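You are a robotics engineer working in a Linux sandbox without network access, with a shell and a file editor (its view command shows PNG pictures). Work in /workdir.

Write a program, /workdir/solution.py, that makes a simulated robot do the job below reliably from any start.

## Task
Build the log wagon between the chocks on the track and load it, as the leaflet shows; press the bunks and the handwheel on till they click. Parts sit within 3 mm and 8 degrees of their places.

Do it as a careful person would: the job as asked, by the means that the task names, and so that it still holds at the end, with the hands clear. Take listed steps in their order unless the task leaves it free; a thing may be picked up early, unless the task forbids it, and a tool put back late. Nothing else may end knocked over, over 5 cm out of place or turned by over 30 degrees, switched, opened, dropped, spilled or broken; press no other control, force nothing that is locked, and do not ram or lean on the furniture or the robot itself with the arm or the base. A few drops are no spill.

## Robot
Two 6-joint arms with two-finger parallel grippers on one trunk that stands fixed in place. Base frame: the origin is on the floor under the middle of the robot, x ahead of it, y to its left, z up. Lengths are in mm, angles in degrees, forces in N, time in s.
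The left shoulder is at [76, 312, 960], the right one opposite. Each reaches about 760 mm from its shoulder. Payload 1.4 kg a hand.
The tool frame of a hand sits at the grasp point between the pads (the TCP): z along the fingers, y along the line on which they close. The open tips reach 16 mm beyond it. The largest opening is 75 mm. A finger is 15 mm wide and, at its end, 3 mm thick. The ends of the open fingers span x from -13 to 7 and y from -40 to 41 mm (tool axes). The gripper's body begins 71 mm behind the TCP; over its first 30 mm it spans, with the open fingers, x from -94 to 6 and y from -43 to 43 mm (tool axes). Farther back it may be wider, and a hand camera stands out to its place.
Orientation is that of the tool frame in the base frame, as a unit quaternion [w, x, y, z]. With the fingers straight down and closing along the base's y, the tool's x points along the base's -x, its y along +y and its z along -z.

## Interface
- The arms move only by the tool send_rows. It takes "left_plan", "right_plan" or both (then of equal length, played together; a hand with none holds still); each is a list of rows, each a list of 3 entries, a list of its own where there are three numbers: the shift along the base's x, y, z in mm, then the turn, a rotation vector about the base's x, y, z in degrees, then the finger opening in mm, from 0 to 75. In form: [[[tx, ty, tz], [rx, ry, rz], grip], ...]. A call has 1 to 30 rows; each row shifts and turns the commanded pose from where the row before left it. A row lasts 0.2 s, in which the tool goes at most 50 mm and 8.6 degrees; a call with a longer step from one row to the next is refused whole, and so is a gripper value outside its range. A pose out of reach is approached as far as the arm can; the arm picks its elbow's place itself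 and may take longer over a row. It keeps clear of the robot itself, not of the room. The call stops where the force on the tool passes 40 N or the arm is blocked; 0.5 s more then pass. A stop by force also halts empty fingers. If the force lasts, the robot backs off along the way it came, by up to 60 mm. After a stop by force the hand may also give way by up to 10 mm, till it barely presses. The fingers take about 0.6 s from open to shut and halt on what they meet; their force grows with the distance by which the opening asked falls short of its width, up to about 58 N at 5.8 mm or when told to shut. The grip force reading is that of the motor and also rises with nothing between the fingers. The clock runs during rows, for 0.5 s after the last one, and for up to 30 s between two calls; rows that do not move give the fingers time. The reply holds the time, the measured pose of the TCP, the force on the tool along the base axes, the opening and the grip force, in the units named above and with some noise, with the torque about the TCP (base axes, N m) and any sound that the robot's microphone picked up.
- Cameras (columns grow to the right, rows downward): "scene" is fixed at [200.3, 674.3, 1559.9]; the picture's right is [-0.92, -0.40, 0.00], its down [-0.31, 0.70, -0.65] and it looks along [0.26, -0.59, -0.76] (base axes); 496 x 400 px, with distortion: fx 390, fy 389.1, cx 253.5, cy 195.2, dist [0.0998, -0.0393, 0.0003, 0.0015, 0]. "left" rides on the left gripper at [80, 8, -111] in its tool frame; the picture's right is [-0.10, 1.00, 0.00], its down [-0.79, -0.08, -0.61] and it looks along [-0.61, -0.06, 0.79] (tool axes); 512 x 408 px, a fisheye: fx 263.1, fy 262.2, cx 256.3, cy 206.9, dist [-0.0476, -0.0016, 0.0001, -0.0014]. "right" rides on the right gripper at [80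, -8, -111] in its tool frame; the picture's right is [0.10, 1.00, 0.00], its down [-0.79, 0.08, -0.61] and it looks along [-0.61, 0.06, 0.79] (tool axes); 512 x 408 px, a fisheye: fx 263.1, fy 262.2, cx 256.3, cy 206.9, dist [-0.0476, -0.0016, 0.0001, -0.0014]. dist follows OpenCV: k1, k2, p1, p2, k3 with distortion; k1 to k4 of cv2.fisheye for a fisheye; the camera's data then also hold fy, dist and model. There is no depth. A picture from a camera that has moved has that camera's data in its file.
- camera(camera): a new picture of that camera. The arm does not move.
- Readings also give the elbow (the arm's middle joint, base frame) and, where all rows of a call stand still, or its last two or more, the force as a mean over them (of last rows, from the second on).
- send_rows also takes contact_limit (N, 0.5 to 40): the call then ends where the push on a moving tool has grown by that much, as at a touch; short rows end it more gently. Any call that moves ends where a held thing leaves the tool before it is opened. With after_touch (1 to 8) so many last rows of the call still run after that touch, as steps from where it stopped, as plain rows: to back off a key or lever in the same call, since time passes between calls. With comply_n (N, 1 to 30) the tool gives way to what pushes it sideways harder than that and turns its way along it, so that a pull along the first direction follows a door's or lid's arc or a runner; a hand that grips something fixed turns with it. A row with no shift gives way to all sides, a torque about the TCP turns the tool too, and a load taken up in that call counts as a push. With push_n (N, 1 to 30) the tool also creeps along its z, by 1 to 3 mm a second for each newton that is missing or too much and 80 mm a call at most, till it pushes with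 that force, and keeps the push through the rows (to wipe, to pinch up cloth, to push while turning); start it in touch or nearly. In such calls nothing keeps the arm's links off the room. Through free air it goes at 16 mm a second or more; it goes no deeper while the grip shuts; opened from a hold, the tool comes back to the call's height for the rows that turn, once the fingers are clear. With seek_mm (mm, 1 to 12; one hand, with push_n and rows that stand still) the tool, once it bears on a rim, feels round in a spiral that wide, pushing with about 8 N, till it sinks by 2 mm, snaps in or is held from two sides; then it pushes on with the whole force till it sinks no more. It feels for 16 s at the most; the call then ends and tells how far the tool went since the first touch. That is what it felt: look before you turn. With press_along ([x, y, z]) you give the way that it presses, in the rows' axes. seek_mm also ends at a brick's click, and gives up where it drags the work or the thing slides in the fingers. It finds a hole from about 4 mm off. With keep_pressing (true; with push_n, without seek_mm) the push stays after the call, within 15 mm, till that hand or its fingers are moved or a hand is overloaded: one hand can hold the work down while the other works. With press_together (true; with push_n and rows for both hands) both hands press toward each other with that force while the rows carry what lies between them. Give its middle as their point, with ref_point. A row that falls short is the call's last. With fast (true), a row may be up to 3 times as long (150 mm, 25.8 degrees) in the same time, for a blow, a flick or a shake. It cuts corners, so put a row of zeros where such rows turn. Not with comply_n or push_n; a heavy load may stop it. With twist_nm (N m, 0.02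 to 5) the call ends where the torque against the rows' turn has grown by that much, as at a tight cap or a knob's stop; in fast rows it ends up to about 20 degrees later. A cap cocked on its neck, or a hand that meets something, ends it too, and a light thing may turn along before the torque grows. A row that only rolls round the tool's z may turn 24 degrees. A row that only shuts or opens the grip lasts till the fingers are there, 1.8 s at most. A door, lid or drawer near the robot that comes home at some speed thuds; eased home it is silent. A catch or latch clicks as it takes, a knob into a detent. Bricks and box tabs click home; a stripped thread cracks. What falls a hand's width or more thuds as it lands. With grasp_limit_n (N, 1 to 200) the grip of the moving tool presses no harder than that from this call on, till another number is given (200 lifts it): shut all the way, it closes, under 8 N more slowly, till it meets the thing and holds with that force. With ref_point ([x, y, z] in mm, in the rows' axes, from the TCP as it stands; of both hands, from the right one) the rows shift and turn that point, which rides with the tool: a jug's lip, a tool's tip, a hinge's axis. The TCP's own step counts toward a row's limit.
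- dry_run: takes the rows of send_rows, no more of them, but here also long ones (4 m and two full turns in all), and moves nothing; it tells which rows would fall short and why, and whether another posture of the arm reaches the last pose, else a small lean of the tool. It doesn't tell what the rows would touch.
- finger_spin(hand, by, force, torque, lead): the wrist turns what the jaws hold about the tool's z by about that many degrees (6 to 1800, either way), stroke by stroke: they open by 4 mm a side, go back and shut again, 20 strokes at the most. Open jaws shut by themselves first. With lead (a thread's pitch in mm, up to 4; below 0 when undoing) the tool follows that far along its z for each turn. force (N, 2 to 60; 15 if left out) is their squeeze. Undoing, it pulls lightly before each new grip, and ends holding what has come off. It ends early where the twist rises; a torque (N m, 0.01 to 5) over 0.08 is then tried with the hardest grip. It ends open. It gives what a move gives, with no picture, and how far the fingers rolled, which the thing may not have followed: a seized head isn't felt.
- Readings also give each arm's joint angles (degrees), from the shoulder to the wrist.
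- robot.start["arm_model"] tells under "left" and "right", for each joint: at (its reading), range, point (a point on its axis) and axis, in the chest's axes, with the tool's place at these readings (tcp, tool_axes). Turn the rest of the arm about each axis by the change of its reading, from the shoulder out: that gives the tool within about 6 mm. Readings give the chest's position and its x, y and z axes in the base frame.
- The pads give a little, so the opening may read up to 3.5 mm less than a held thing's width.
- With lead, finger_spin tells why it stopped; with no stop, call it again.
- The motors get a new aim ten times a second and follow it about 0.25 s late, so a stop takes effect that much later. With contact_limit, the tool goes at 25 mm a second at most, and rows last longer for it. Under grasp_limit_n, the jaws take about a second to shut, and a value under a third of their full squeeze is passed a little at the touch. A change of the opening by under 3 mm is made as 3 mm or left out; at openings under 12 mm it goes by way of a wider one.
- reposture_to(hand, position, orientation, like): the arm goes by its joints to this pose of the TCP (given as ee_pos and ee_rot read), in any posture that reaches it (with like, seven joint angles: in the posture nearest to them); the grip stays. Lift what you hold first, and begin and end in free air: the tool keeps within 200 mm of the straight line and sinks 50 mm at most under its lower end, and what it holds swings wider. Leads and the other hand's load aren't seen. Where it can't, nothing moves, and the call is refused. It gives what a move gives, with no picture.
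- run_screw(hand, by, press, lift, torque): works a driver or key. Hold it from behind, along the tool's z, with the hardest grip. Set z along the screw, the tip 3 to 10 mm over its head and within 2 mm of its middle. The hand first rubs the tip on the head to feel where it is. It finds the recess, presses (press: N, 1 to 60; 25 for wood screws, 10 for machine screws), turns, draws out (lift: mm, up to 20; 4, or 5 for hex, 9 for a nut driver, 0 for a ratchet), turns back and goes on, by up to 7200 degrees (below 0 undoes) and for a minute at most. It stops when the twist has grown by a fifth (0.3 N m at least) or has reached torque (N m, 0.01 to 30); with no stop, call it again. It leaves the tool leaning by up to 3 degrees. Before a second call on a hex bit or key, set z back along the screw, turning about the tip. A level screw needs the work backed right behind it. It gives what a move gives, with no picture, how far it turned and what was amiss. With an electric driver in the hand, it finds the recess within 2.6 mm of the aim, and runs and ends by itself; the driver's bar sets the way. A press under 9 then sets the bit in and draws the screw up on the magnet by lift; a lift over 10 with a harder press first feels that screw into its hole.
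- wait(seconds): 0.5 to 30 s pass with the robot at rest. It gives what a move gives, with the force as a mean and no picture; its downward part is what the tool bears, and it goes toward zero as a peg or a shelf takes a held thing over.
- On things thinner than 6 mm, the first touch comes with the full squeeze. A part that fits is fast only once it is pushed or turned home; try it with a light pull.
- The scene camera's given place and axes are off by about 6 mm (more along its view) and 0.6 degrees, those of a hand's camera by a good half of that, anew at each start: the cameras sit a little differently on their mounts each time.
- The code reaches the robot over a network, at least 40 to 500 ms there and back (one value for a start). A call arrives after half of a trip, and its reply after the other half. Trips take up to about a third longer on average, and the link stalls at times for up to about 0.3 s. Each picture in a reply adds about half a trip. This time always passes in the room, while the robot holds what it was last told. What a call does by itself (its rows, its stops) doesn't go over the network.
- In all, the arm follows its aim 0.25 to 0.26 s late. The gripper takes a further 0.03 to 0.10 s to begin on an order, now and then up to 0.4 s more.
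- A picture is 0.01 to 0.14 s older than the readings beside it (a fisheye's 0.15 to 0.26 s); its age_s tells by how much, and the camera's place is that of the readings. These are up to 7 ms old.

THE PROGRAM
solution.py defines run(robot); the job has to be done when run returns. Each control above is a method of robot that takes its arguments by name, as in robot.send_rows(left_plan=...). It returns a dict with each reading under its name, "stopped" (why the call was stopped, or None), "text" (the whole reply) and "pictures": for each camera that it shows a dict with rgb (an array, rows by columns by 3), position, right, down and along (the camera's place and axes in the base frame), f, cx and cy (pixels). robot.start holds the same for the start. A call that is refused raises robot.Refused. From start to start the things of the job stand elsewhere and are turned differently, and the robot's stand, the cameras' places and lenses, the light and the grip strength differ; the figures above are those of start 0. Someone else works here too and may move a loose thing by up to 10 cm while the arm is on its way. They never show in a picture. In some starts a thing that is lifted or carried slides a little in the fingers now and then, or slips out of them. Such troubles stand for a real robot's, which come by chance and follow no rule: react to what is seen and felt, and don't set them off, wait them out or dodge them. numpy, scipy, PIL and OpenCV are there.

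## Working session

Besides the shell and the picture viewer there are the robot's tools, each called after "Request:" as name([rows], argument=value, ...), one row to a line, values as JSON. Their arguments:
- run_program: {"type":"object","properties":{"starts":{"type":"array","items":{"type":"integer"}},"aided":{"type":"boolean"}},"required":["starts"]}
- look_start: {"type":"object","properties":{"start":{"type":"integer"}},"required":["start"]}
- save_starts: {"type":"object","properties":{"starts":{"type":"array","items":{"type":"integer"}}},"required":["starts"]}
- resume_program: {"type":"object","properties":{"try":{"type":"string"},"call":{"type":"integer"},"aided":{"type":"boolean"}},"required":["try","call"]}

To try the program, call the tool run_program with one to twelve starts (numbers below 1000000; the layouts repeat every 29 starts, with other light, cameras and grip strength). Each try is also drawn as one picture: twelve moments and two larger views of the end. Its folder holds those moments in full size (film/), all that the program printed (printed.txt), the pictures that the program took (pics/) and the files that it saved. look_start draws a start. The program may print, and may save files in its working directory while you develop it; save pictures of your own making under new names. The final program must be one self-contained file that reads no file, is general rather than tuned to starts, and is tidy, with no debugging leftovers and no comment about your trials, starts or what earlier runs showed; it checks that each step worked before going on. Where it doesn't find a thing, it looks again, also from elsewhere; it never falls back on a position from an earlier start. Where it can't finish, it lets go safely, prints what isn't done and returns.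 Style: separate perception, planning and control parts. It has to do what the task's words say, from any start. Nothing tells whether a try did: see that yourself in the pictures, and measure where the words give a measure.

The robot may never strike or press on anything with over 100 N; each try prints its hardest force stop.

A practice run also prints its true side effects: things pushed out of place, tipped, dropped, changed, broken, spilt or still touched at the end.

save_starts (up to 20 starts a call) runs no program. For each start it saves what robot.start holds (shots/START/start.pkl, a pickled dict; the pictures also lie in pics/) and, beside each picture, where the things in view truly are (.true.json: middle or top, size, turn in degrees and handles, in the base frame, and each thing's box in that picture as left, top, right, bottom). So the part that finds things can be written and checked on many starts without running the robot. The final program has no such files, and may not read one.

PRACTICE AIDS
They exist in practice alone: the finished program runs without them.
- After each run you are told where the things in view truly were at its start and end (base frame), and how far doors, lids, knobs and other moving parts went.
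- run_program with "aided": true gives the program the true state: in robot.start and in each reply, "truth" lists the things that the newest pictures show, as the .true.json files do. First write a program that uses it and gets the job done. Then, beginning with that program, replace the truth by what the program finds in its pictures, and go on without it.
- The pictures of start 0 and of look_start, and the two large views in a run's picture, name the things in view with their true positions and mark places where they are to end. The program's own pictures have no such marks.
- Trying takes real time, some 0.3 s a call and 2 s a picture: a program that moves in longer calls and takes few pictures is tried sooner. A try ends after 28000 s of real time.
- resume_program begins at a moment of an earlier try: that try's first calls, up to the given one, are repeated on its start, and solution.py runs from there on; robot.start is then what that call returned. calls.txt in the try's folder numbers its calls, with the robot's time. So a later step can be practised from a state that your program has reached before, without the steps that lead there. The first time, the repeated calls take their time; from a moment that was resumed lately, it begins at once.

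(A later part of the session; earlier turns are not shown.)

Request:
run_program(starts=[307,308,309,310,311,312,313,314,315,316,317,318], aided=false)

```text
start 307: the program ran to its end; ended at 1914 s after 950 calls; force stops 0; side effects: none; picture: runs/087_start307/film.png
truly, at the start (base frame, mm): wheelset middle [297.0, -167.0, 764.0], turned -55.0 degrees; wheelset middle [315.0, -246.0, 764.0], turned -92.0 degrees; wagon frame middle [414.0, 368.0, 785.0], turned 3.0 degrees; knuckle coupler middle [356.0, 249.0, 756.0], turned -168.0 degrees; knuckle coupler middle [611.0, 233.0, 748.0], turned -71.0 degrees; stake middle [297.0, 274.0, 783.0], turned -87.0 degrees; stake middle [334.0, 276.0, 783.0], turned -87.0 degrees; stake middle [371.0, 277.0, 783.0], turned -87.0 degrees; stake middle [408.0, 279.0, 783.0], turned -87.0 degrees; log middle [566.0, -253.0, 765.0], turned -91.0 degrees; log middle [510.0, -251.0, 765.0], turned -91.0 degrees; log middle [454.0, -250.0, 765.0], turned -91.0 degrees; log bunk middle [368.0, -288.0, 757.0], turned -91.0 degrees; log bunk middle [367.0, -336.0, 757.0], turned -91.0 degrees; brake handwheel middle [692.0, 291.0, 748.0], turned -79.0 degrees; wheel and log board middle [452.0, -250.0, 748.0], turned -91.0 degrees
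truly, at the end (base frame, mm): wheelset middle [486.0, 102.0, 784.0], turned -90.0 degrees; wheelset middle [486.0, -2.0, 784.0], turned -89.0 degrees; wagon frame middle [486.0, 50.0, 810.0], turned -89.0 degrees; knuckle coupler middle [484.0, 176.0, 803.0], turned 91.0 degrees; knuckle coupler middle [488.0, -76.0, 803.0], turned -89.0 degrees; stake middle [520.0, 103.0, 850.0], turned 22.0 degrees; stake middle [521.0, -1.0, 850.0], turned -62.0 degrees; stake middle [449.0, 101.0, 850.0], turned 22.0 degrees; stake middle [451.0, -3.0, 850.0], turned 178.0 degrees; log middle [485.0, 49.0, 870.0], turned -89.0 degrees; log middle [469.0, 50.0, 845.0], turned -89.0 degrees; log middle [501.0, 50.0, 845.0], turned -89.0 degrees; log bunk middle [485.0, 102.0, 823.0], turned -89.0 degrees; log bunk middle [486.0, -2.0, 823.0], turned -89.0 degrees; brake handwheel middle [461.0, -48.0, 845.0], turned -110.0 degrees; wagon frame board middle [416.0, 328.0, 752.0], turned -87.0 degrees
right wheelset: the right arm was stopped: stopped in row 6 (right hand): the held thing left the tool; the commanded pose is now the measured one
The wagon is built and loaded.

start 308: the program ran to its end; ended at 1893 s after 1179 calls; force stops 0; side effects: none; picture: runs/087_start308/film.png
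truly, at the start (base frame, mm): wheelset middle [390.0, -72.0, 764.0], turned 178.0 degrees; wheelset middle [309.0, -293.0, 764.0], turned -33.0 degrees; wagon frame middle [429.0, 407.0, 785.0], turned -4.0 degrees; knuckle coupler middle [473.0, 332.0, 756.0], turned 137.0 degrees; knuckle coupler middle [641.0, 333.0, 748.0], turned -178.0 degrees; stake middle [301.0, 328.0, 783.0], turned -94.0 degrees; stake middle [338.0, 325.0, 783.0], turned -94.0 degrees; stake middle [375.0, 323.0, 783.0], turned -94.0 degrees; stake middle [412.0, 320.0, 783.0], turned -94.0 degrees; log middle [559.0, -175.0, 765.0], turned -90.0 degrees; log middle [503.0, -175.0, 765.0], turned -90.0 degrees; log middle [447.0, -175.0, 765.0], turned -90.0 degrees; log bunk middle [336.0, -207.0, 757.0], turned -94.0 degrees; log bunk middle [288.0, -140.0, 753.0], turned 3.0 degrees; brake handwheel middle [537.0, 273.0, 756.0], turned 179.0 degrees; wheel and log board middle [445.0, -175.0, 748.0], turned -90.0 degrees
truly, at the end (base frame, mm): wheelset middle [485.0, 152.0, 784.0], turned -90.0 degrees; wheelset middle [486.0, 48.0, 784.0], turned -90.0 degrees; wagon frame middle [485.0, 100.0, 810.0], turned -89.0 degrees; knuckle coupler middle [484.0, 226.0, 803.0], turned 91.0 degrees; knuckle coupler middle [487.0, -26.0, 803.0], turned -89.0 degrees; stake middle [449.0, 152.0, 850.0], turned 27.0 degrees; stake middle [522.0, 152.0, 850.0], turned -105.0 degrees; stake middle [522.0, 48.0, 850.0], turned -75.0 degrees; stake middle [450.0, 48.0, 850.0], turned -144.0 degrees; log middle [503.0, 100.0, 845.0], turned -90.0 degrees; log middle [485.0, 98.0, 869.0], turned -90.0 degrees; log middle [468.0, 100.0, 845.0], turned -89.0 degrees; log bunk middle [485.0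, 152.0, 823.0], turned -90.0 degrees; log bunk middle [486.0, 48.0, 823.0], turned 90.0 degrees; brake handwheel middle [461.0, 2.0, 845.0], turned -108.0 degrees; wagon frame board middle [426.0, 367.0, 752.0], turned -94.0 degrees
left coupler: the coupler is not where it was
left bunk: the bunk is not where it was
handwheel: the left arm was stopped: stopped in row 7 (left hand): the held thing left the tool; the commanded pose is now the measured one
The wagon is built and loaded.

start 309: the program ran to its end; ended at 2643 s after 1715 calls; force stops 0; side effects: none; picture: runs/087_start309/film.png
truly, at the start (base frame, mm): wheelset middle [421.0, -128.0, 764.0], turned 0.0 degrees; wheelset middle [458.0, -215.0, 768.0], turned -89.0 degrees; wagon frame middle [560.0, 365.0, 785.0], turned 2.0 degrees; knuckle coupler middle [586.0, 270.0, 756.0], turned 93.0 degrees; knuckle coupler middle [638.0, 292.0, 756.0], turned -86.0 degrees; stake middle [441.0, 273.0, 783.0], turned -88.0 degrees; stake middle [478.0, 274.0, 783.0], turned -88.0 degrees; stake middle [515.0, 275.0, 783.0], turned -88.0 degrees; stake middle [552.0, 276.0, 783.0], turned -88.0 degrees; log middle [654.0, -226.0, 765.0], turned -89.0 degrees; log middle [598.0, -227.0, 765.0], turned -89.0 degrees; log middle [542.0, -228.0, 765.0], turned -89.0 degrees; log bunk middle [459.0, -269.0, 757.0], turned -89.0 degrees; log bunk middle [416.0, -355.0, 755.0], turned 169.0 degrees; brake handwheel middle [679.0, 220.0, 748.0], turned 70.0 degrees; wagon frame board middle [561.0, 325.0, 752.0], turned -88.0 degrees
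truly, at the end (base frame, mm): wheelset middle [586.0, 104.0, 784.0], turned 90.0 degrees; wheelset middle [587.0, 0.0, 784.0], turned 91.0 degrees; wagon frame middle [587.0, 52.0, 810.0], turned -90.0 degrees; knuckle coupler middle [587.0, 178.0, 803.0], turned 90.0 degrees; knuckle coupler middle [588.0, -74.0, 803.0], turned -90.0 degrees; stake middle [552.0, 104.0, 850.0], turned 66.0 degrees; stake middle [623.0, 0.0, 850.0], turned -134.0 degrees; stake middle [552.0, 0.0, 850.0], turned -29.0 degrees; stake middle [622.0, 104.0, 850.0], turned -132.0 degrees; log middle [603.0, 53.0, 845.0], turned 91.0 degrees; log middle [587.0, 52.0, 870.0], turned 91.0 degrees; log middle [571.0, 51.0, 845.0], turned 91.0 degrees; log bunk middle [588.0, 0.0, 823.0], turned -90.0 degrees; log bunk middle [587.0, 104.0, 823.0], turned -90.0 degrees; brake handwheel middle [562.0, -46.0, 845.0], turned -83.0 degrees; wagon frame board middle [562.0, 323.0, 752.0], turned -88.0 degrees
right wheelset: the right arm was stopped: stopped in row 10 (right hand): the held thing left the tool; the commanded pose is now the measured one
right coupler: the coupler is not where it was
handwheel: the handwheel is not where it was
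handwheel: the handwheel is not where it was
handwheel: the fingers shut to 0 mm on the handwheel
far log: the right arm was stopped: stopped in row 6 (right hand): the held thing left the tool; the commanded pose is now the measured one
The wagon is built and loaded.

start 310: the program ran to its end; ended at 1818 s after 940 calls; force stops 0; side effects: none; picture: runs/087_start310/film.png
truly, at the start (base frame, mm): wheelset middle [356.0, -157.0, 768.0], turned -89.0 degrees; wheelset middle [357.0, -219.0, 768.0], turned -89.0 degrees; wagon frame middle [446.0, 364.0, 785.0], turned -3.0 degrees; knuckle coupler middle [478.0, 248.0, 756.0], turned 77.0 degrees; knuckle coupler middle [520.0, 273.0, 756.0], turned -93.0 degrees; stake middle [320.0, 283.0, 783.0], turned -93.0 degrees; stake middle [357.0, 281.0, 783.0], turned -93.0 degrees; stake middle [394.0, 279.0, 783.0], turned -93.0 degrees; stake middle [431.0, 277.0, 783.0], turned -93.0 degrees; log middle [553.0, -229.0, 765.0], turned -89.0 degrees; log middle [497.0, -230.0, 765.0], turned -89.0 degrees; log middle [441.0, -231.0, 765.0], turned -89.0 degrees; log bunk middle [356.0, -285.0, 757.0], turned -86.0 degrees; log bunk middle [297.0, -351.0, 753.0], turned -136.0 degrees; brake handwheel middle [736.0, 314.0, 748.0], turned -64.0 degrees; wheel and log board middle [439.0, -232.0, 748.0], turned -89.0 degrees
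truly, at the end (base frame, mm): wheelset middle [486.0, -2.0, 784.0], turned -90.0 degrees; wagon frame middle [486.0, 49.0, 810.0], turned -90.0 degrees; knuckle coupler middle [487.0, 175.0, 803.0], turned 90.0 degrees; knuckle coupler middle [486.0, -77.0, 803.0], turned -90.0 degrees; stake middle [521.0, -3.0, 850.0], turned -69.0 degrees; stake middle [451.0, 101.0, 850.0], turned 140.0 degrees; stake middle [522.0, 101.0, 850.0], turned -104.0 degrees; stake middle [451.0, -3.0, 850.0], turned -160.0 degrees; log middle [486.0, 49.0, 870.0], turned -90.0 degrees; log middle [470.0, 49.0, 845.0], turned -90.0 degrees; log middle [502.0, 49.0, 845.0], turned -90.0 degrees; log bunk middle [487.0, 101.0, 823.0], turned -90.0 degrees; log bunk middle [486.0, -3.0, 823.0], turned -90.0 degrees; brake handwheel middle [460.0, -49.0, 845.0], turned -156.0 degrees; wagon frame board middle [445.0, 324.0, 752.0], turned -93.0 degrees; yellow duster middle [554.0, -463.0, 765.0], its own corners [[538.0, -499.0, 743.0], [430.0, -480.0, 747.0], [512.0, -467.0, 794.0], [672.0, -499.0, 744.0]], 27% lying open
The wagon is built and loaded.

start 311: the program ran to its end; ended at 8183 s after 2233 calls; force stops 0; side effects: wa wheels on the floor; picture: runs/087_start311/film.png
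truly, at the start (base frame, mm): wheelset middle [372.0, -42.0, 768.0], turned -56.0 degrees; wheelset middle [413.0, -127.0, 768.0], turned -91.0 degrees; wagon frame middle [465.0, 461.0, 785.0], turned 9.0 degrees; knuckle coupler middle [512.0, 368.0, 756.0], turned 142.0 degrees; knuckle coupler middle [722.0, 426.0, 748.0], turned -154.0 degrees; stake middle [359.0, 354.0, 783.0], turned -81.0 degrees; stake middle [396.0, 360.0, 783.0], turned -81.0 degrees; stake middle [432.0, 366.0, 783.0], turned -81.0 degrees; stake middle [469.0, 372.0, 783.0], turned -81.0 degrees; log middle [609.0, -144.0, 765.0], turned -91.0 degrees; log middle [553.0, -143.0, 765.0], turned -91.0 degrees; log middle [497.0, -142.0, 765.0], turned -91.0 degrees; log bunk middle [412.0, -181.0, 757.0], turned -91.0 degrees; log bunk middle [431.0, -247.0, 757.0], turned 83.0 degrees; brake handwheel middle [698.0, 482.0, 748.0], turned 137.0 degrees; wheel and log board middle [495.0, -142.0, 748.0], turned -91.0 degrees
truly, at the end (base frame, mm): wheelset middle [200.0, 191.0, 18.0], turned -30.0 degrees; wheelset middle [535.0, 202.0, 784.0], turned -90.0 degrees; wagon frame middle [465.0, 461.0, 785.0], turned 9.0 degrees; knuckle coupler middle [512.0, 368.0, 756.0], turned 142.0 degrees; knuckle coupler middle [722.0, 426.0, 748.0], turned -154.0 degrees; stake middle [359.0, 354.0, 783.0], turned -81.0 degrees; stake middle [396.0, 360.0, 783.0], turned -81.0 degrees; stake middle [432.0, 366.0, 783.0], turned -81.0 degrees; stake middle [469.0, 372.0, 783.0], turned -81.0 degrees; log middle [609.0, -143.0, 765.0], turned -91.0 degrees; log middle [553.0, -143.0, 765.0], turned -91.0 degrees; log middle [497.0, -142.0, 765.0], turned -91.0 degrees; log bunk middle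 [412.0, -181.0, 757.0], turned -91.0 degrees; log bunk middle [431.0, -247.0, 757.0], turned 83.0 degrees; brake handwheel middle [698.0, 482.0, 748.0], turned 137.0 degrees; wagon frame board middle [472.0, 421.0, 752.0], turned -81.0 degrees
left wheelset: the left arm was stopped: stopped in row 6 (left hand): the held thing left the tool; the commanded pose is now the measured one
left wheelset: the wheelset is not where it was
left wheelset: the left arm was stopped: stopped in row 26 (left hand): the held thing left the tool; the commanded pose is now the measured one
right wheelset: the wheelset is not where it was
right wheelset: the wheelset is not where it was
right wheelset: the wheelset is not where it was
right wheelset: the wheelset is not where it was
right wheelset: the wheelset is not where it was
right wheelset: the wheelset is not where it was
right wheelset: the wheelset is not where it was
right wheelset: the wheelset is not where it was
Not done: right wheelset, frame, left coupler, right coupler, left bunk, right bunk, handwheel, far stake of the right bunk, far stake of the left bunk, near stake of the right bunk, near stake of the left bunk, far log, near log, top log

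start 312: the program ran to its end; ended at 2249 s after 1179 calls; force stops 0; side effects: none; picture: runs/087_start312/film.png
truly, at the start (base frame, mm): wheelset middle [347.0, -14.0, 764.0], turned 155.0 degrees; wheelset middle [393.0, -112.0, 768.0], turned -92.0 degrees; wagon frame middle [498.0, 467.0, 785.0], turned 4.0 degrees; knuckle coupler middle [539.0, 371.0, 756.0], turned 71.0 degrees; knuckle coupler middle [605.0, 317.0, 748.0], turned -16.0 degrees; stake middle [382.0, 371.0, 783.0], turned -86.0 degrees; stake middle [419.0, 373.0, 783.0], turned -86.0 degrees; stake middle [456.0, 376.0, 783.0], turned -86.0 degrees; stake middle [493.0, 378.0, 783.0], turned -86.0 degrees; log middle [589.0, -134.0, 765.0], turned -92.0 degrees; log middle [533.0, -132.0, 765.0], turned -92.0 degrees; log middle [477.0, -130.0, 765.0], turned -92.0 degrees; log bunk middle [391.0, -166.0, 757.0], turned -92.0 degrees; log bunk middle [362.0, -243.0, 756.0], turned -26.0 degrees; brake handwheel middle [796.0, 385.0, 748.0], turned -2.0 degrees; wagon frame board middle [500.0, 427.0, 752.0], turned -86.0 degrees
truly, at the end (base frame, mm): wheelset middle [535.0, 202.0, 784.0], turned -89.0 degrees; wheelset middle [536.0, 98.0, 784.0], turned -90.0 degrees; wagon frame middle [536.0, 150.0, 810.0], turned -90.0 degrees; knuckle coupler middle [535.0, 276.0, 803.0], turned 90.0 degrees; knuckle coupler middle [537.0, 24.0, 803.0], turned -90.0 degrees; stake middle [571.0, 203.0, 850.0], turned -102.0 degrees; stake middle [500.0, 201.0, 850.0], turned -152.0 degrees; stake middle [572.0, 98.0, 850.0], turned -164.0 degrees; stake middle [501.0, 98.0, 850.0], turned 98.0 degrees; log middle [536.0, 150.0, 870.0], turned -89.0 degrees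; log middle [519.0, 150.0, 845.0], turned -89.0 degrees; log middle [552.0, 151.0, 845.0], turned -89.0 degrees; log bunk middle [536.0, 98.0, 823.0], turned -90.0 degrees; log bunk middle [535.0, 202.0, 823.0], turned 91.0 degrees; brake handwheel middle [511.0, 52.0, 845.0], turned -102.0 degrees; wagon frame board middle [501.0, 426.0, 752.0], turned -86.0 degrees
right bunk: the bunk is not where it was
handwheel: the handwheel is not where it was
top log: the log is not where it was
The wagon is built and loaded.

start 313: the program ran to its end; ended at 2260 s after 1168 calls; force stops 0; side effects: none; picture: runs/087_start313/film.png
truly, at the start (base frame, mm): wheelset middle [414.0, -152.0, 760.0], turned 99.0 degrees; wheelset middle [463.0, -261.0, 768.0], turned -90.0 degrees; wagon frame middle [530.0, 302.0, 785.0], turned -1.0 degrees; knuckle coupler middle [525.0, 182.0, 756.0], turned -23.0 degrees; knuckle coupler middle [788.0, 208.0, 748.0], turned 149.0 degrees; stake middle [406.0, 217.0, 783.0], turned -91.0 degrees; stake middle [443.0, 216.0, 783.0], turned -91.0 degrees; stake middle [480.0, 215.0, 783.0], turned -91.0 degrees; stake middle [517.0, 214.0, 783.0], turned -91.0 degrees; log middle [659.0, -275.0, 765.0], turned -90.0 degrees; log middle [603.0, -275.0, 765.0], turned -90.0 degrees; log middle [547.0, -275.0, 765.0], turned -90.0 degrees; log bunk middle [463.0, -315.0, 757.0], turned -90.0 degrees; log bunk middle [488.0, -390.0, 756.0], turned 16.0 degrees; brake handwheel middle [669.0, 206.0, 756.0], turned -97.0 degrees; wagon frame board middle [529.0, 262.0, 752.0], turned -91.0 degrees
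truly, at the end (base frame, mm): wheelset middle [585.0, 52.0, 784.0], turned 90.0 degrees; wheelset middle [585.0, -52.0, 784.0], turned -90.0 degrees; wagon frame middle [585.0, 0.0, 810.0], turned -90.0 degrees; knuckle coupler middle [586.0, 126.0, 803.0], turned 90.0 degrees; knuckle coupler middle [584.0, -126.0, 803.0], turned -90.0 degrees; stake middle [620.0, -52.0, 850.0], turned -141.0 degrees; stake middle [550.0, 53.0, 850.0], turned 129.0 degrees; stake middle [550.0, -52.0, 850.0], turned -141.0 degrees; stake middle [621.0, 51.0, 850.0], turned -33.0 degrees; log middle [585.0, 1.0, 871.0], turned 90.0 degrees; log middle [570.0, -1.0, 845.0], turned 90.0 degrees; log middle [600.0, 1.0, 845.0], turned -90.0 degrees; log bunk middle [585.0, -52.0, 823.0], turned -91.0 degrees; log bunk middle [586.0, 52.0, 823.0], turned 89.0 degrees; brake handwheel middle [559.0, -98.0, 845.0], turned -157.0 degrees; wagon frame board middle [530.0, 262.0, 752.0], turned -91.0 degrees
The wagon is built and loaded.

start 314: the program ran to its end; ended at 2496 s after 1225 calls; force stops 0; side effects: none; picture: runs/087_start314/film.png
truly, at the start (base frame, mm): wheelset middle [417.0, -25.0, 764.0], turned -129.0 degrees; wheelset middle [447.0, -132.0, 768.0], turned -86.0 degrees; wagon frame middle [526.0, 453.0, 785.0], turned 0.0 degrees; knuckle coupler middle [557.0, 365.0, 756.0], turned -90.0 degrees; knuckle coupler middle [776.0, 391.0, 748.0], turned -51.0 degrees; stake middle [403.0, 366.0, 783.0], turned -90.0 degrees; stake middle [440.0, 365.0, 783.0], turned -90.0 degrees; stake middle [477.0, 365.0, 783.0], turned -90.0 degrees; stake middle [514.0, 365.0, 783.0], turned -90.0 degrees; log middle [644.0, -132.0, 765.0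], turned -86.0 degrees; log middle [588.0, -136.0, 765.0], turned -86.0 degrees; log middle [532.0, -140.0, 765.0], turned -86.0 degrees; log bunk middle [451.0, -186.0, 757.0], turned -86.0 degrees; log bunk middle [454.0, -234.0, 757.0], turned -86.0 degrees; brake handwheel middle [702.0, 370.0, 748.0], turned -144.0 degrees; wheel and log board middle [530.0, -140.0, 748.0], turned -86.0 degrees
truly, at the end (base frame, mm): wheelset middle [586.0, 202.0, 784.0], turned -90.0 degrees; wheelset middle [586.0, 98.0, 784.0], turned -90.0 degrees; wagon frame middle [586.0, 150.0, 810.0], turned -90.0 degrees; knuckle coupler middle [586.0, 276.0, 803.0], turned 90.0 degrees; knuckle coupler middle [587.0, 24.0, 803.0], turned -90.0 degrees; stake middle [551.0, 201.0, 850.0], turned 8.0 degrees; stake middle [621.0, 202.0, 850.0], turned -74.0 degrees; stake middle [621.0, 98.0, 850.0], turned -134.0 degrees; stake middle [551.0, 98.0, 850.0], turned -124.0 degrees; log middle [586.0, 150.0, 870.0], turned -90.0 degrees; log middle [570.0, 149.0, 845.0], turned -90.0 degrees; log middle [602.0, 150.0, 845.0], turned 91.0 degrees; log bunk middle [586.0, 98.0, 823.0], turned 90.0 degrees; log bunk middle [586.0, 202.0, 823.0], turned 91.0 degrees; brake handwheel middle [561.0, 52.0, 845.0], turned -129.0 degrees; wagon frame board middle [526.0, 413.0, 752.0], turned -90.0 degrees
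The wagon is built and loaded.

start 315: the program ran to its end; ended at 2989 s after 1224 calls; force stops 0; side effects: none; picture: runs/087_start315/film.png
truly, at the start (base frame, mm): wheelset middle [383.0, -74.0, 768.0], turned 99.0 degrees; wheelset middle [375.0, -123.0, 768.0], turned 79.0 degrees; wagon frame middle [495.0, 405.0, 785.0], turned 0.0 degrees; knuckle coupler middle [527.0, 318.0, 756.0], turned -90.0 degrees; knuckle coupler middle [667.0, 395.0, 748.0], turned -156.0 degrees; stake middle [373.0, 317.0, 783.0], turned -90.0 degrees; stake middle [410.0, 317.0, 783.0], turned -90.0 degrees; stake middle [447.0, 317.0, 783.0], turned -90.0 degrees; stake middle [484.0, 317.0, 783.0], turned -90.0 degrees; log middle [590.0, -209.0, 765.0], turned -99.0 degrees; log middle [535.0, -200.0, 765.0], turned -99.0 degrees; log middle [479.0, -191.0, 765.0], turned -99.0 degrees; log bunk middle [390.0, -218.0, 757.0], turned -99.0 degrees; log bunk middle [398.0, -291.0, 757.0], turned -35.0 degrees; brake handwheel middle [574.0, 268.0, 748.0], turned 108.0 degrees; wheel and log board middle [477.0, -191.0, 748.0], turned -99.0 degrees
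truly, at the end (base frame, mm): wheelset middle [534.0, 152.0, 784.0], turned 90.0 degrees; wheelset middle [534.0, 48.0, 784.0], turned 90.0 degrees; wagon frame middle [534.0, 100.0, 810.0], turned -91.0 degrees; knuckle coupler middle [536.0, 226.0, 803.0], turned 89.0 degrees; knuckle coupler middle [532.0, -26.0, 803.0], turned -91.0 degrees; stake middle [410.0, 317.0, 783.0], turned -90.0 degrees; stake middle [447.0, 317.0, 783.0], turned -90.0 degrees; stake middle [484.0, 317.0, 783.0], turned -90.0 degrees; log middle [590.0, -209.0, 765.0], turned -99.0 degrees; log middle [535.0, -200.0, 765.0], turned -99.0 degrees; log middle [479.0, -191.0, 765.0], turned -99.0 degrees; log bunk middle [533.0, 48.0, 823.0], turned -91.0 degrees; log bunk middle [535.0, 152.0, 823.0], turned 89.0 degrees; brake handwheel middle [538.0, -9.0, 765.0], turned 31.0 degrees; wagon frame board middle [495.0, 365.0, 752.0], turned -90.0 degrees; yellow duster middle [604.0, -413.0, 765.0], its own corners [[588.0, -449.0, 743.0], [480.0, -430.0, 747.0], [562.0, -417.0, 794.0], [722.0, -449.0, 744.0]], 27% lying open
handwheel: no handwheel was found that a hand can take
handwheel: the handwheel is not where it was
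handwheel: the fingers shut to 0 mm on the handwheel
handwheel: the fingers shut to 0 mm on the handwheel
Not done: handwheel, far stake of the right bunk, far stake of the left bunk, near stake of the right bunk, near stake of the left bunk, far log, near log, top log

start 316: the program ran to its end; ended at 1658 s after 960 calls; force stops 0; side effects: none; picture: runs/087_start316/film.png
truly, at the start (base frame, mm): wheelset middle [289.0, -186.0, 768.0], turned -127.0 degrees; wheelset middle [313.0, -261.0, 768.0], turned -90.0 degrees; wagon frame middle [386.0, 319.0, 785.0], turned 2.0 degrees; knuckle coupler middle [420.0, 233.0, 756.0], turned -88.0 degrees; knuckle coupler middle [539.0, 226.0, 754.0], turned -22.0 degrees; stake middle [266.0, 227.0, 783.0], turned -88.0 degrees; stake middle [303.0, 228.0, 783.0], turned -88.0 degrees; stake middle [340.0, 230.0, 783.0], turned -88.0 degrees; stake middle [377.0, 231.0, 783.0], turned -88.0 degrees; log middle [509.0, -275.0, 765.0], turned -90.0 degrees; log middle [453.0, -275.0, 765.0], turned -90.0 degrees; log middle [397.0, -275.0, 765.0], turned -90.0 degrees; log bunk middle [329.0, -379.0, 757.0], turned -4.0 degrees; log bunk middle [239.0, -386.0, 751.0], turned -173.0 degrees; brake handwheel middle [592.0, 203.0, 748.0], turned -94.0 degrees; chocked track middle [435.0, 0.0, 758.0], turned -90.0 degrees
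truly, at the end (base frame, mm): wheelset middle [436.0, -52.0, 784.0], turned -90.0 degrees; wheelset middle [436.0, 52.0, 784.0], turned -90.0 degrees; wagon frame middle [436.0, 0.0, 810.0], turned -90.0 degrees; knuckle coupler middle [436.0, 125.0, 803.0], turned 90.0 degrees; knuckle coupler middle [437.0, -126.0, 803.0], turned -90.0 degrees; stake middle [400.0, 52.0, 850.0], turned -69.0 degrees; stake middle [473.0, 52.0, 850.0], turned -46.0 degrees; stake middle [473.0, -52.0, 850.0], turned -163.0 degrees; stake middle [401.0, -52.0, 850.0], turned -60.0 degrees; log middle [420.0, 0.0, 845.0], turned -89.0 degrees; log middle [437.0, 0.0, 869.0], turned 90.0 degrees; log middle [454.0, -1.0, 845.0], turned 90.0 degrees; log bunk middle [436.0, 52.0, 823.0], turned 90.0 degrees; log bunk middle [436.0, -52.0, 823.0], turned -90.0 degrees; brake handwheel middle [410.0, -98.0, 845.0], turned -110.0 degrees; wheel and log board middle [395.0, -275.0, 748.0], turned -90.0 degrees
last look: the stake is not where it was
The wagon is built and loaded.

start 317: the program ran to its end; ended at 1916 s after 1271 calls; force stops 0; side effects: none; picture: runs/087_start317/film.png
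truly, at the start (base frame, mm): wheelset middle [310.0, -61.0, 768.0], turned -17.0 degrees; wheelset middle [346.0, -133.0, 768.0], turned -88.0 degrees; wagon frame middle [441.0, 445.0, 785.0], turned 1.0 degrees; knuckle coupler middle [475.0, 358.0, 756.0], turned -89.0 degrees; knuckle coupler middle [697.0, 388.0, 748.0], turned -93.0 degrees; stake middle [321.0, 354.0, 783.0], turned -89.0 degrees; stake middle [358.0, 355.0, 783.0], turned -89.0 degrees; stake middle [395.0, 356.0, 783.0], turned -89.0 degrees; stake middle [432.0, 357.0, 783.0], turned -89.0 degrees; log middle [542.0, -140.0, 765.0], turned -88.0 degrees; log middle [486.0, -142.0, 765.0], turned -88.0 degrees; log middle [430.0, -144.0, 765.0], turned -88.0 degrees; log bunk middle [348.0, -187.0, 757.0], turned -88.0 degrees; log bunk middle [349.0, -235.0, 757.0], turned -88.0 degrees; brake handwheel middle [598.0, 472.0, 748.0], turned -108.0 degrees; wheel and log board middle [428.0, -144.0, 748.0], turned -88.0 degrees
truly, at the end (base frame, mm): wheelset middle [485.0, 202.0, 784.0], turned 91.0 degrees; wheelset middle [486.0, 98.0, 784.0], turned -89.0 degrees; wagon frame middle [485.0, 150.0, 810.0], turned -89.0 degrees; knuckle coupler middle [482.0, 276.0, 803.0], turned 91.0 degrees; knuckle coupler middle [488.0, 24.0, 803.0], turned -89.0 degrees; stake middle [448.0, 201.0, 850.0], turned -93.0 degrees; stake middle [449.0, 98.0, 850.0], turned -164.0 degrees; stake middle [520.0, 203.0, 850.0], turned -103.0 degrees; stake middle [522.0, 98.0, 850.0], turned -163.0 degrees; log middle [484.0, 150.0, 870.0], turned -89.0 degrees; log middle [468.0, 149.0, 845.0], turned -89.0 degrees; log middle [500.0, 151.0, 845.0], turned -89.0 degrees; log bunk middle [486.0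, 98.0, 823.0], turned -89.0 degrees; log bunk middle [484.0, 202.0, 823.0], turned -89.0 degrees; brake handwheel middle [461.0, 52.0, 845.0], turned -114.0 degrees; wagon frame board middle [442.0, 405.0, 752.0], turned -89.0 degrees
near stake of the right bunk: the near stake of the right bunk does not go in
last look: the stake is not where it was
The wagon is built and loaded.

start 318: the program ran to its end; ended at 1828 s after 1015 calls; force stops 0; side effects: none; picture: runs/087_start318/film.png
truly, at the start (base frame, mm): wheelset middle [273.0, -214.0, 768.0], turned 117.0 degrees; wheelset middle [312.0, -296.0, 768.0], turned -88.0 degrees; wagon frame middle [385.0, 296.0, 785.0], turned 3.0 degrees; knuckle coupler middle [422.0, 211.0, 756.0], turned -87.0 degrees; knuckle coupler middle [687.0, 250.0, 748.0], turned -25.0 degrees; stake middle [268.0, 202.0, 783.0], turned -87.0 degrees; stake middle [305.0, 204.0, 783.0], turned -87.0 degrees; stake middle [342.0, 206.0, 783.0], turned -87.0 degrees; stake middle [379.0, 208.0, 783.0], turned -87.0 degrees; log middle [508.0, -304.0, 765.0], turned -88.0 degrees; log middle [452.0, -306.0, 765.0], turned -88.0 degrees; log middle [396.0, -307.0, 765.0], turned -88.0 degrees; log bunk middle [314.0, -350.0, 757.0], turned -88.0 degrees; log bunk middle [225.0, -327.0, 751.0], turned 13.0 degrees; brake handwheel middle [528.0, 198.0, 756.0], turned -88.0 degrees; wheel and log board middle [394.0, -307.0, 748.0], turned -88.0 degrees
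truly, at the end (base frame, mm): wheelset middle [435.0, -52.0, 784.0], turned 90.0 degrees; wheelset middle [435.0, 52.0, 784.0], turned -90.0 degrees; wagon frame middle [434.0, -1.0, 810.0], turned -90.0 degrees; knuckle coupler middle [435.0, 125.0, 803.0], turned 90.0 degrees; knuckle coupler middle [433.0, -126.0, 803.0], turned -90.0 degrees; stake middle [399.0, 52.0, 850.0], turned -89.0 degrees; stake middle [470.0, -52.0, 850.0], turned -32.0 degrees; stake middle [398.0, -53.0, 850.0], turned 28.0 degrees; stake middle [470.0, 51.0, 850.0], turned -113.0 degrees; log middle [451.0, -2.0, 845.0], turned 90.0 degrees; log middle [418.0, -1.0, 845.0], turned -90.0 degrees; log middle [434.0, -1.0, 869.0], turned 90.0 degrees; log bunk middle [435.0, 51.0, 823.0], turned -90.0 degrees; log bunk middle [434.0, -53.0, 823.0], turned 90.0 degrees; brake handwheel middle [408.0, -98.0, 845.0], turned -70.0 degrees; wheel and log board middle [394.0, -307.0, 748.0], turned -88.0 degrees
left bunk: the bunk is not where it was
The wagon is built and loaded.
```

```bash
cd /workdir; cmp solution.py dev/clean_087.py && echo same; grep -n "left the tool\|thud\|sound" runs/087_start311/calls.txt | cut -c1-200 | head; grep -n "left the tool\|thud\|sound" runs/087_start315/calls.txt | cut -c1-200 | head; ls runs/087_start315/pics | wc -l
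```

```text
same
974
```

View /workdir/runs/087_start315/film.png

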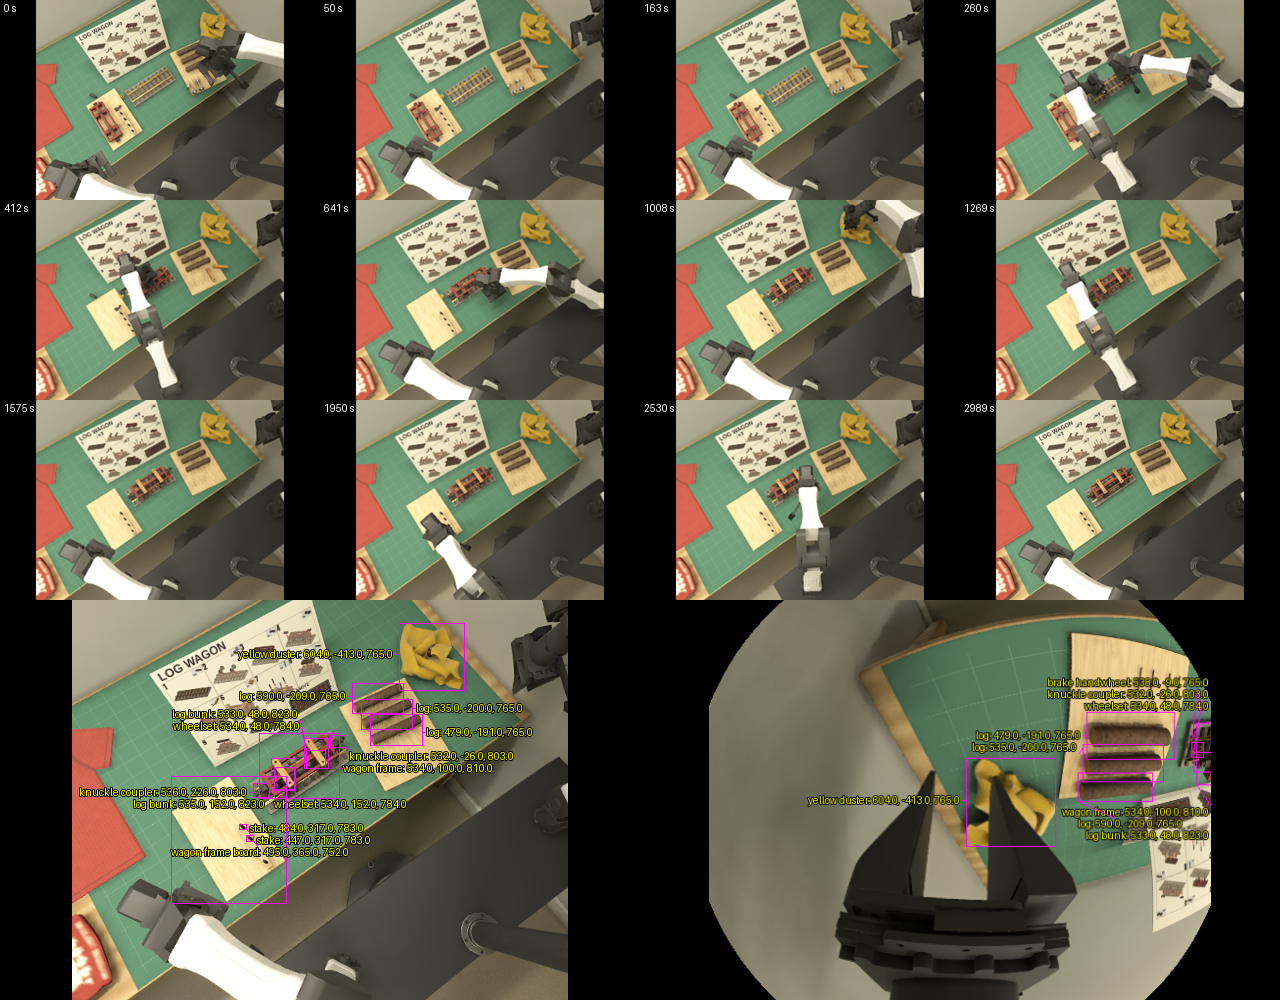

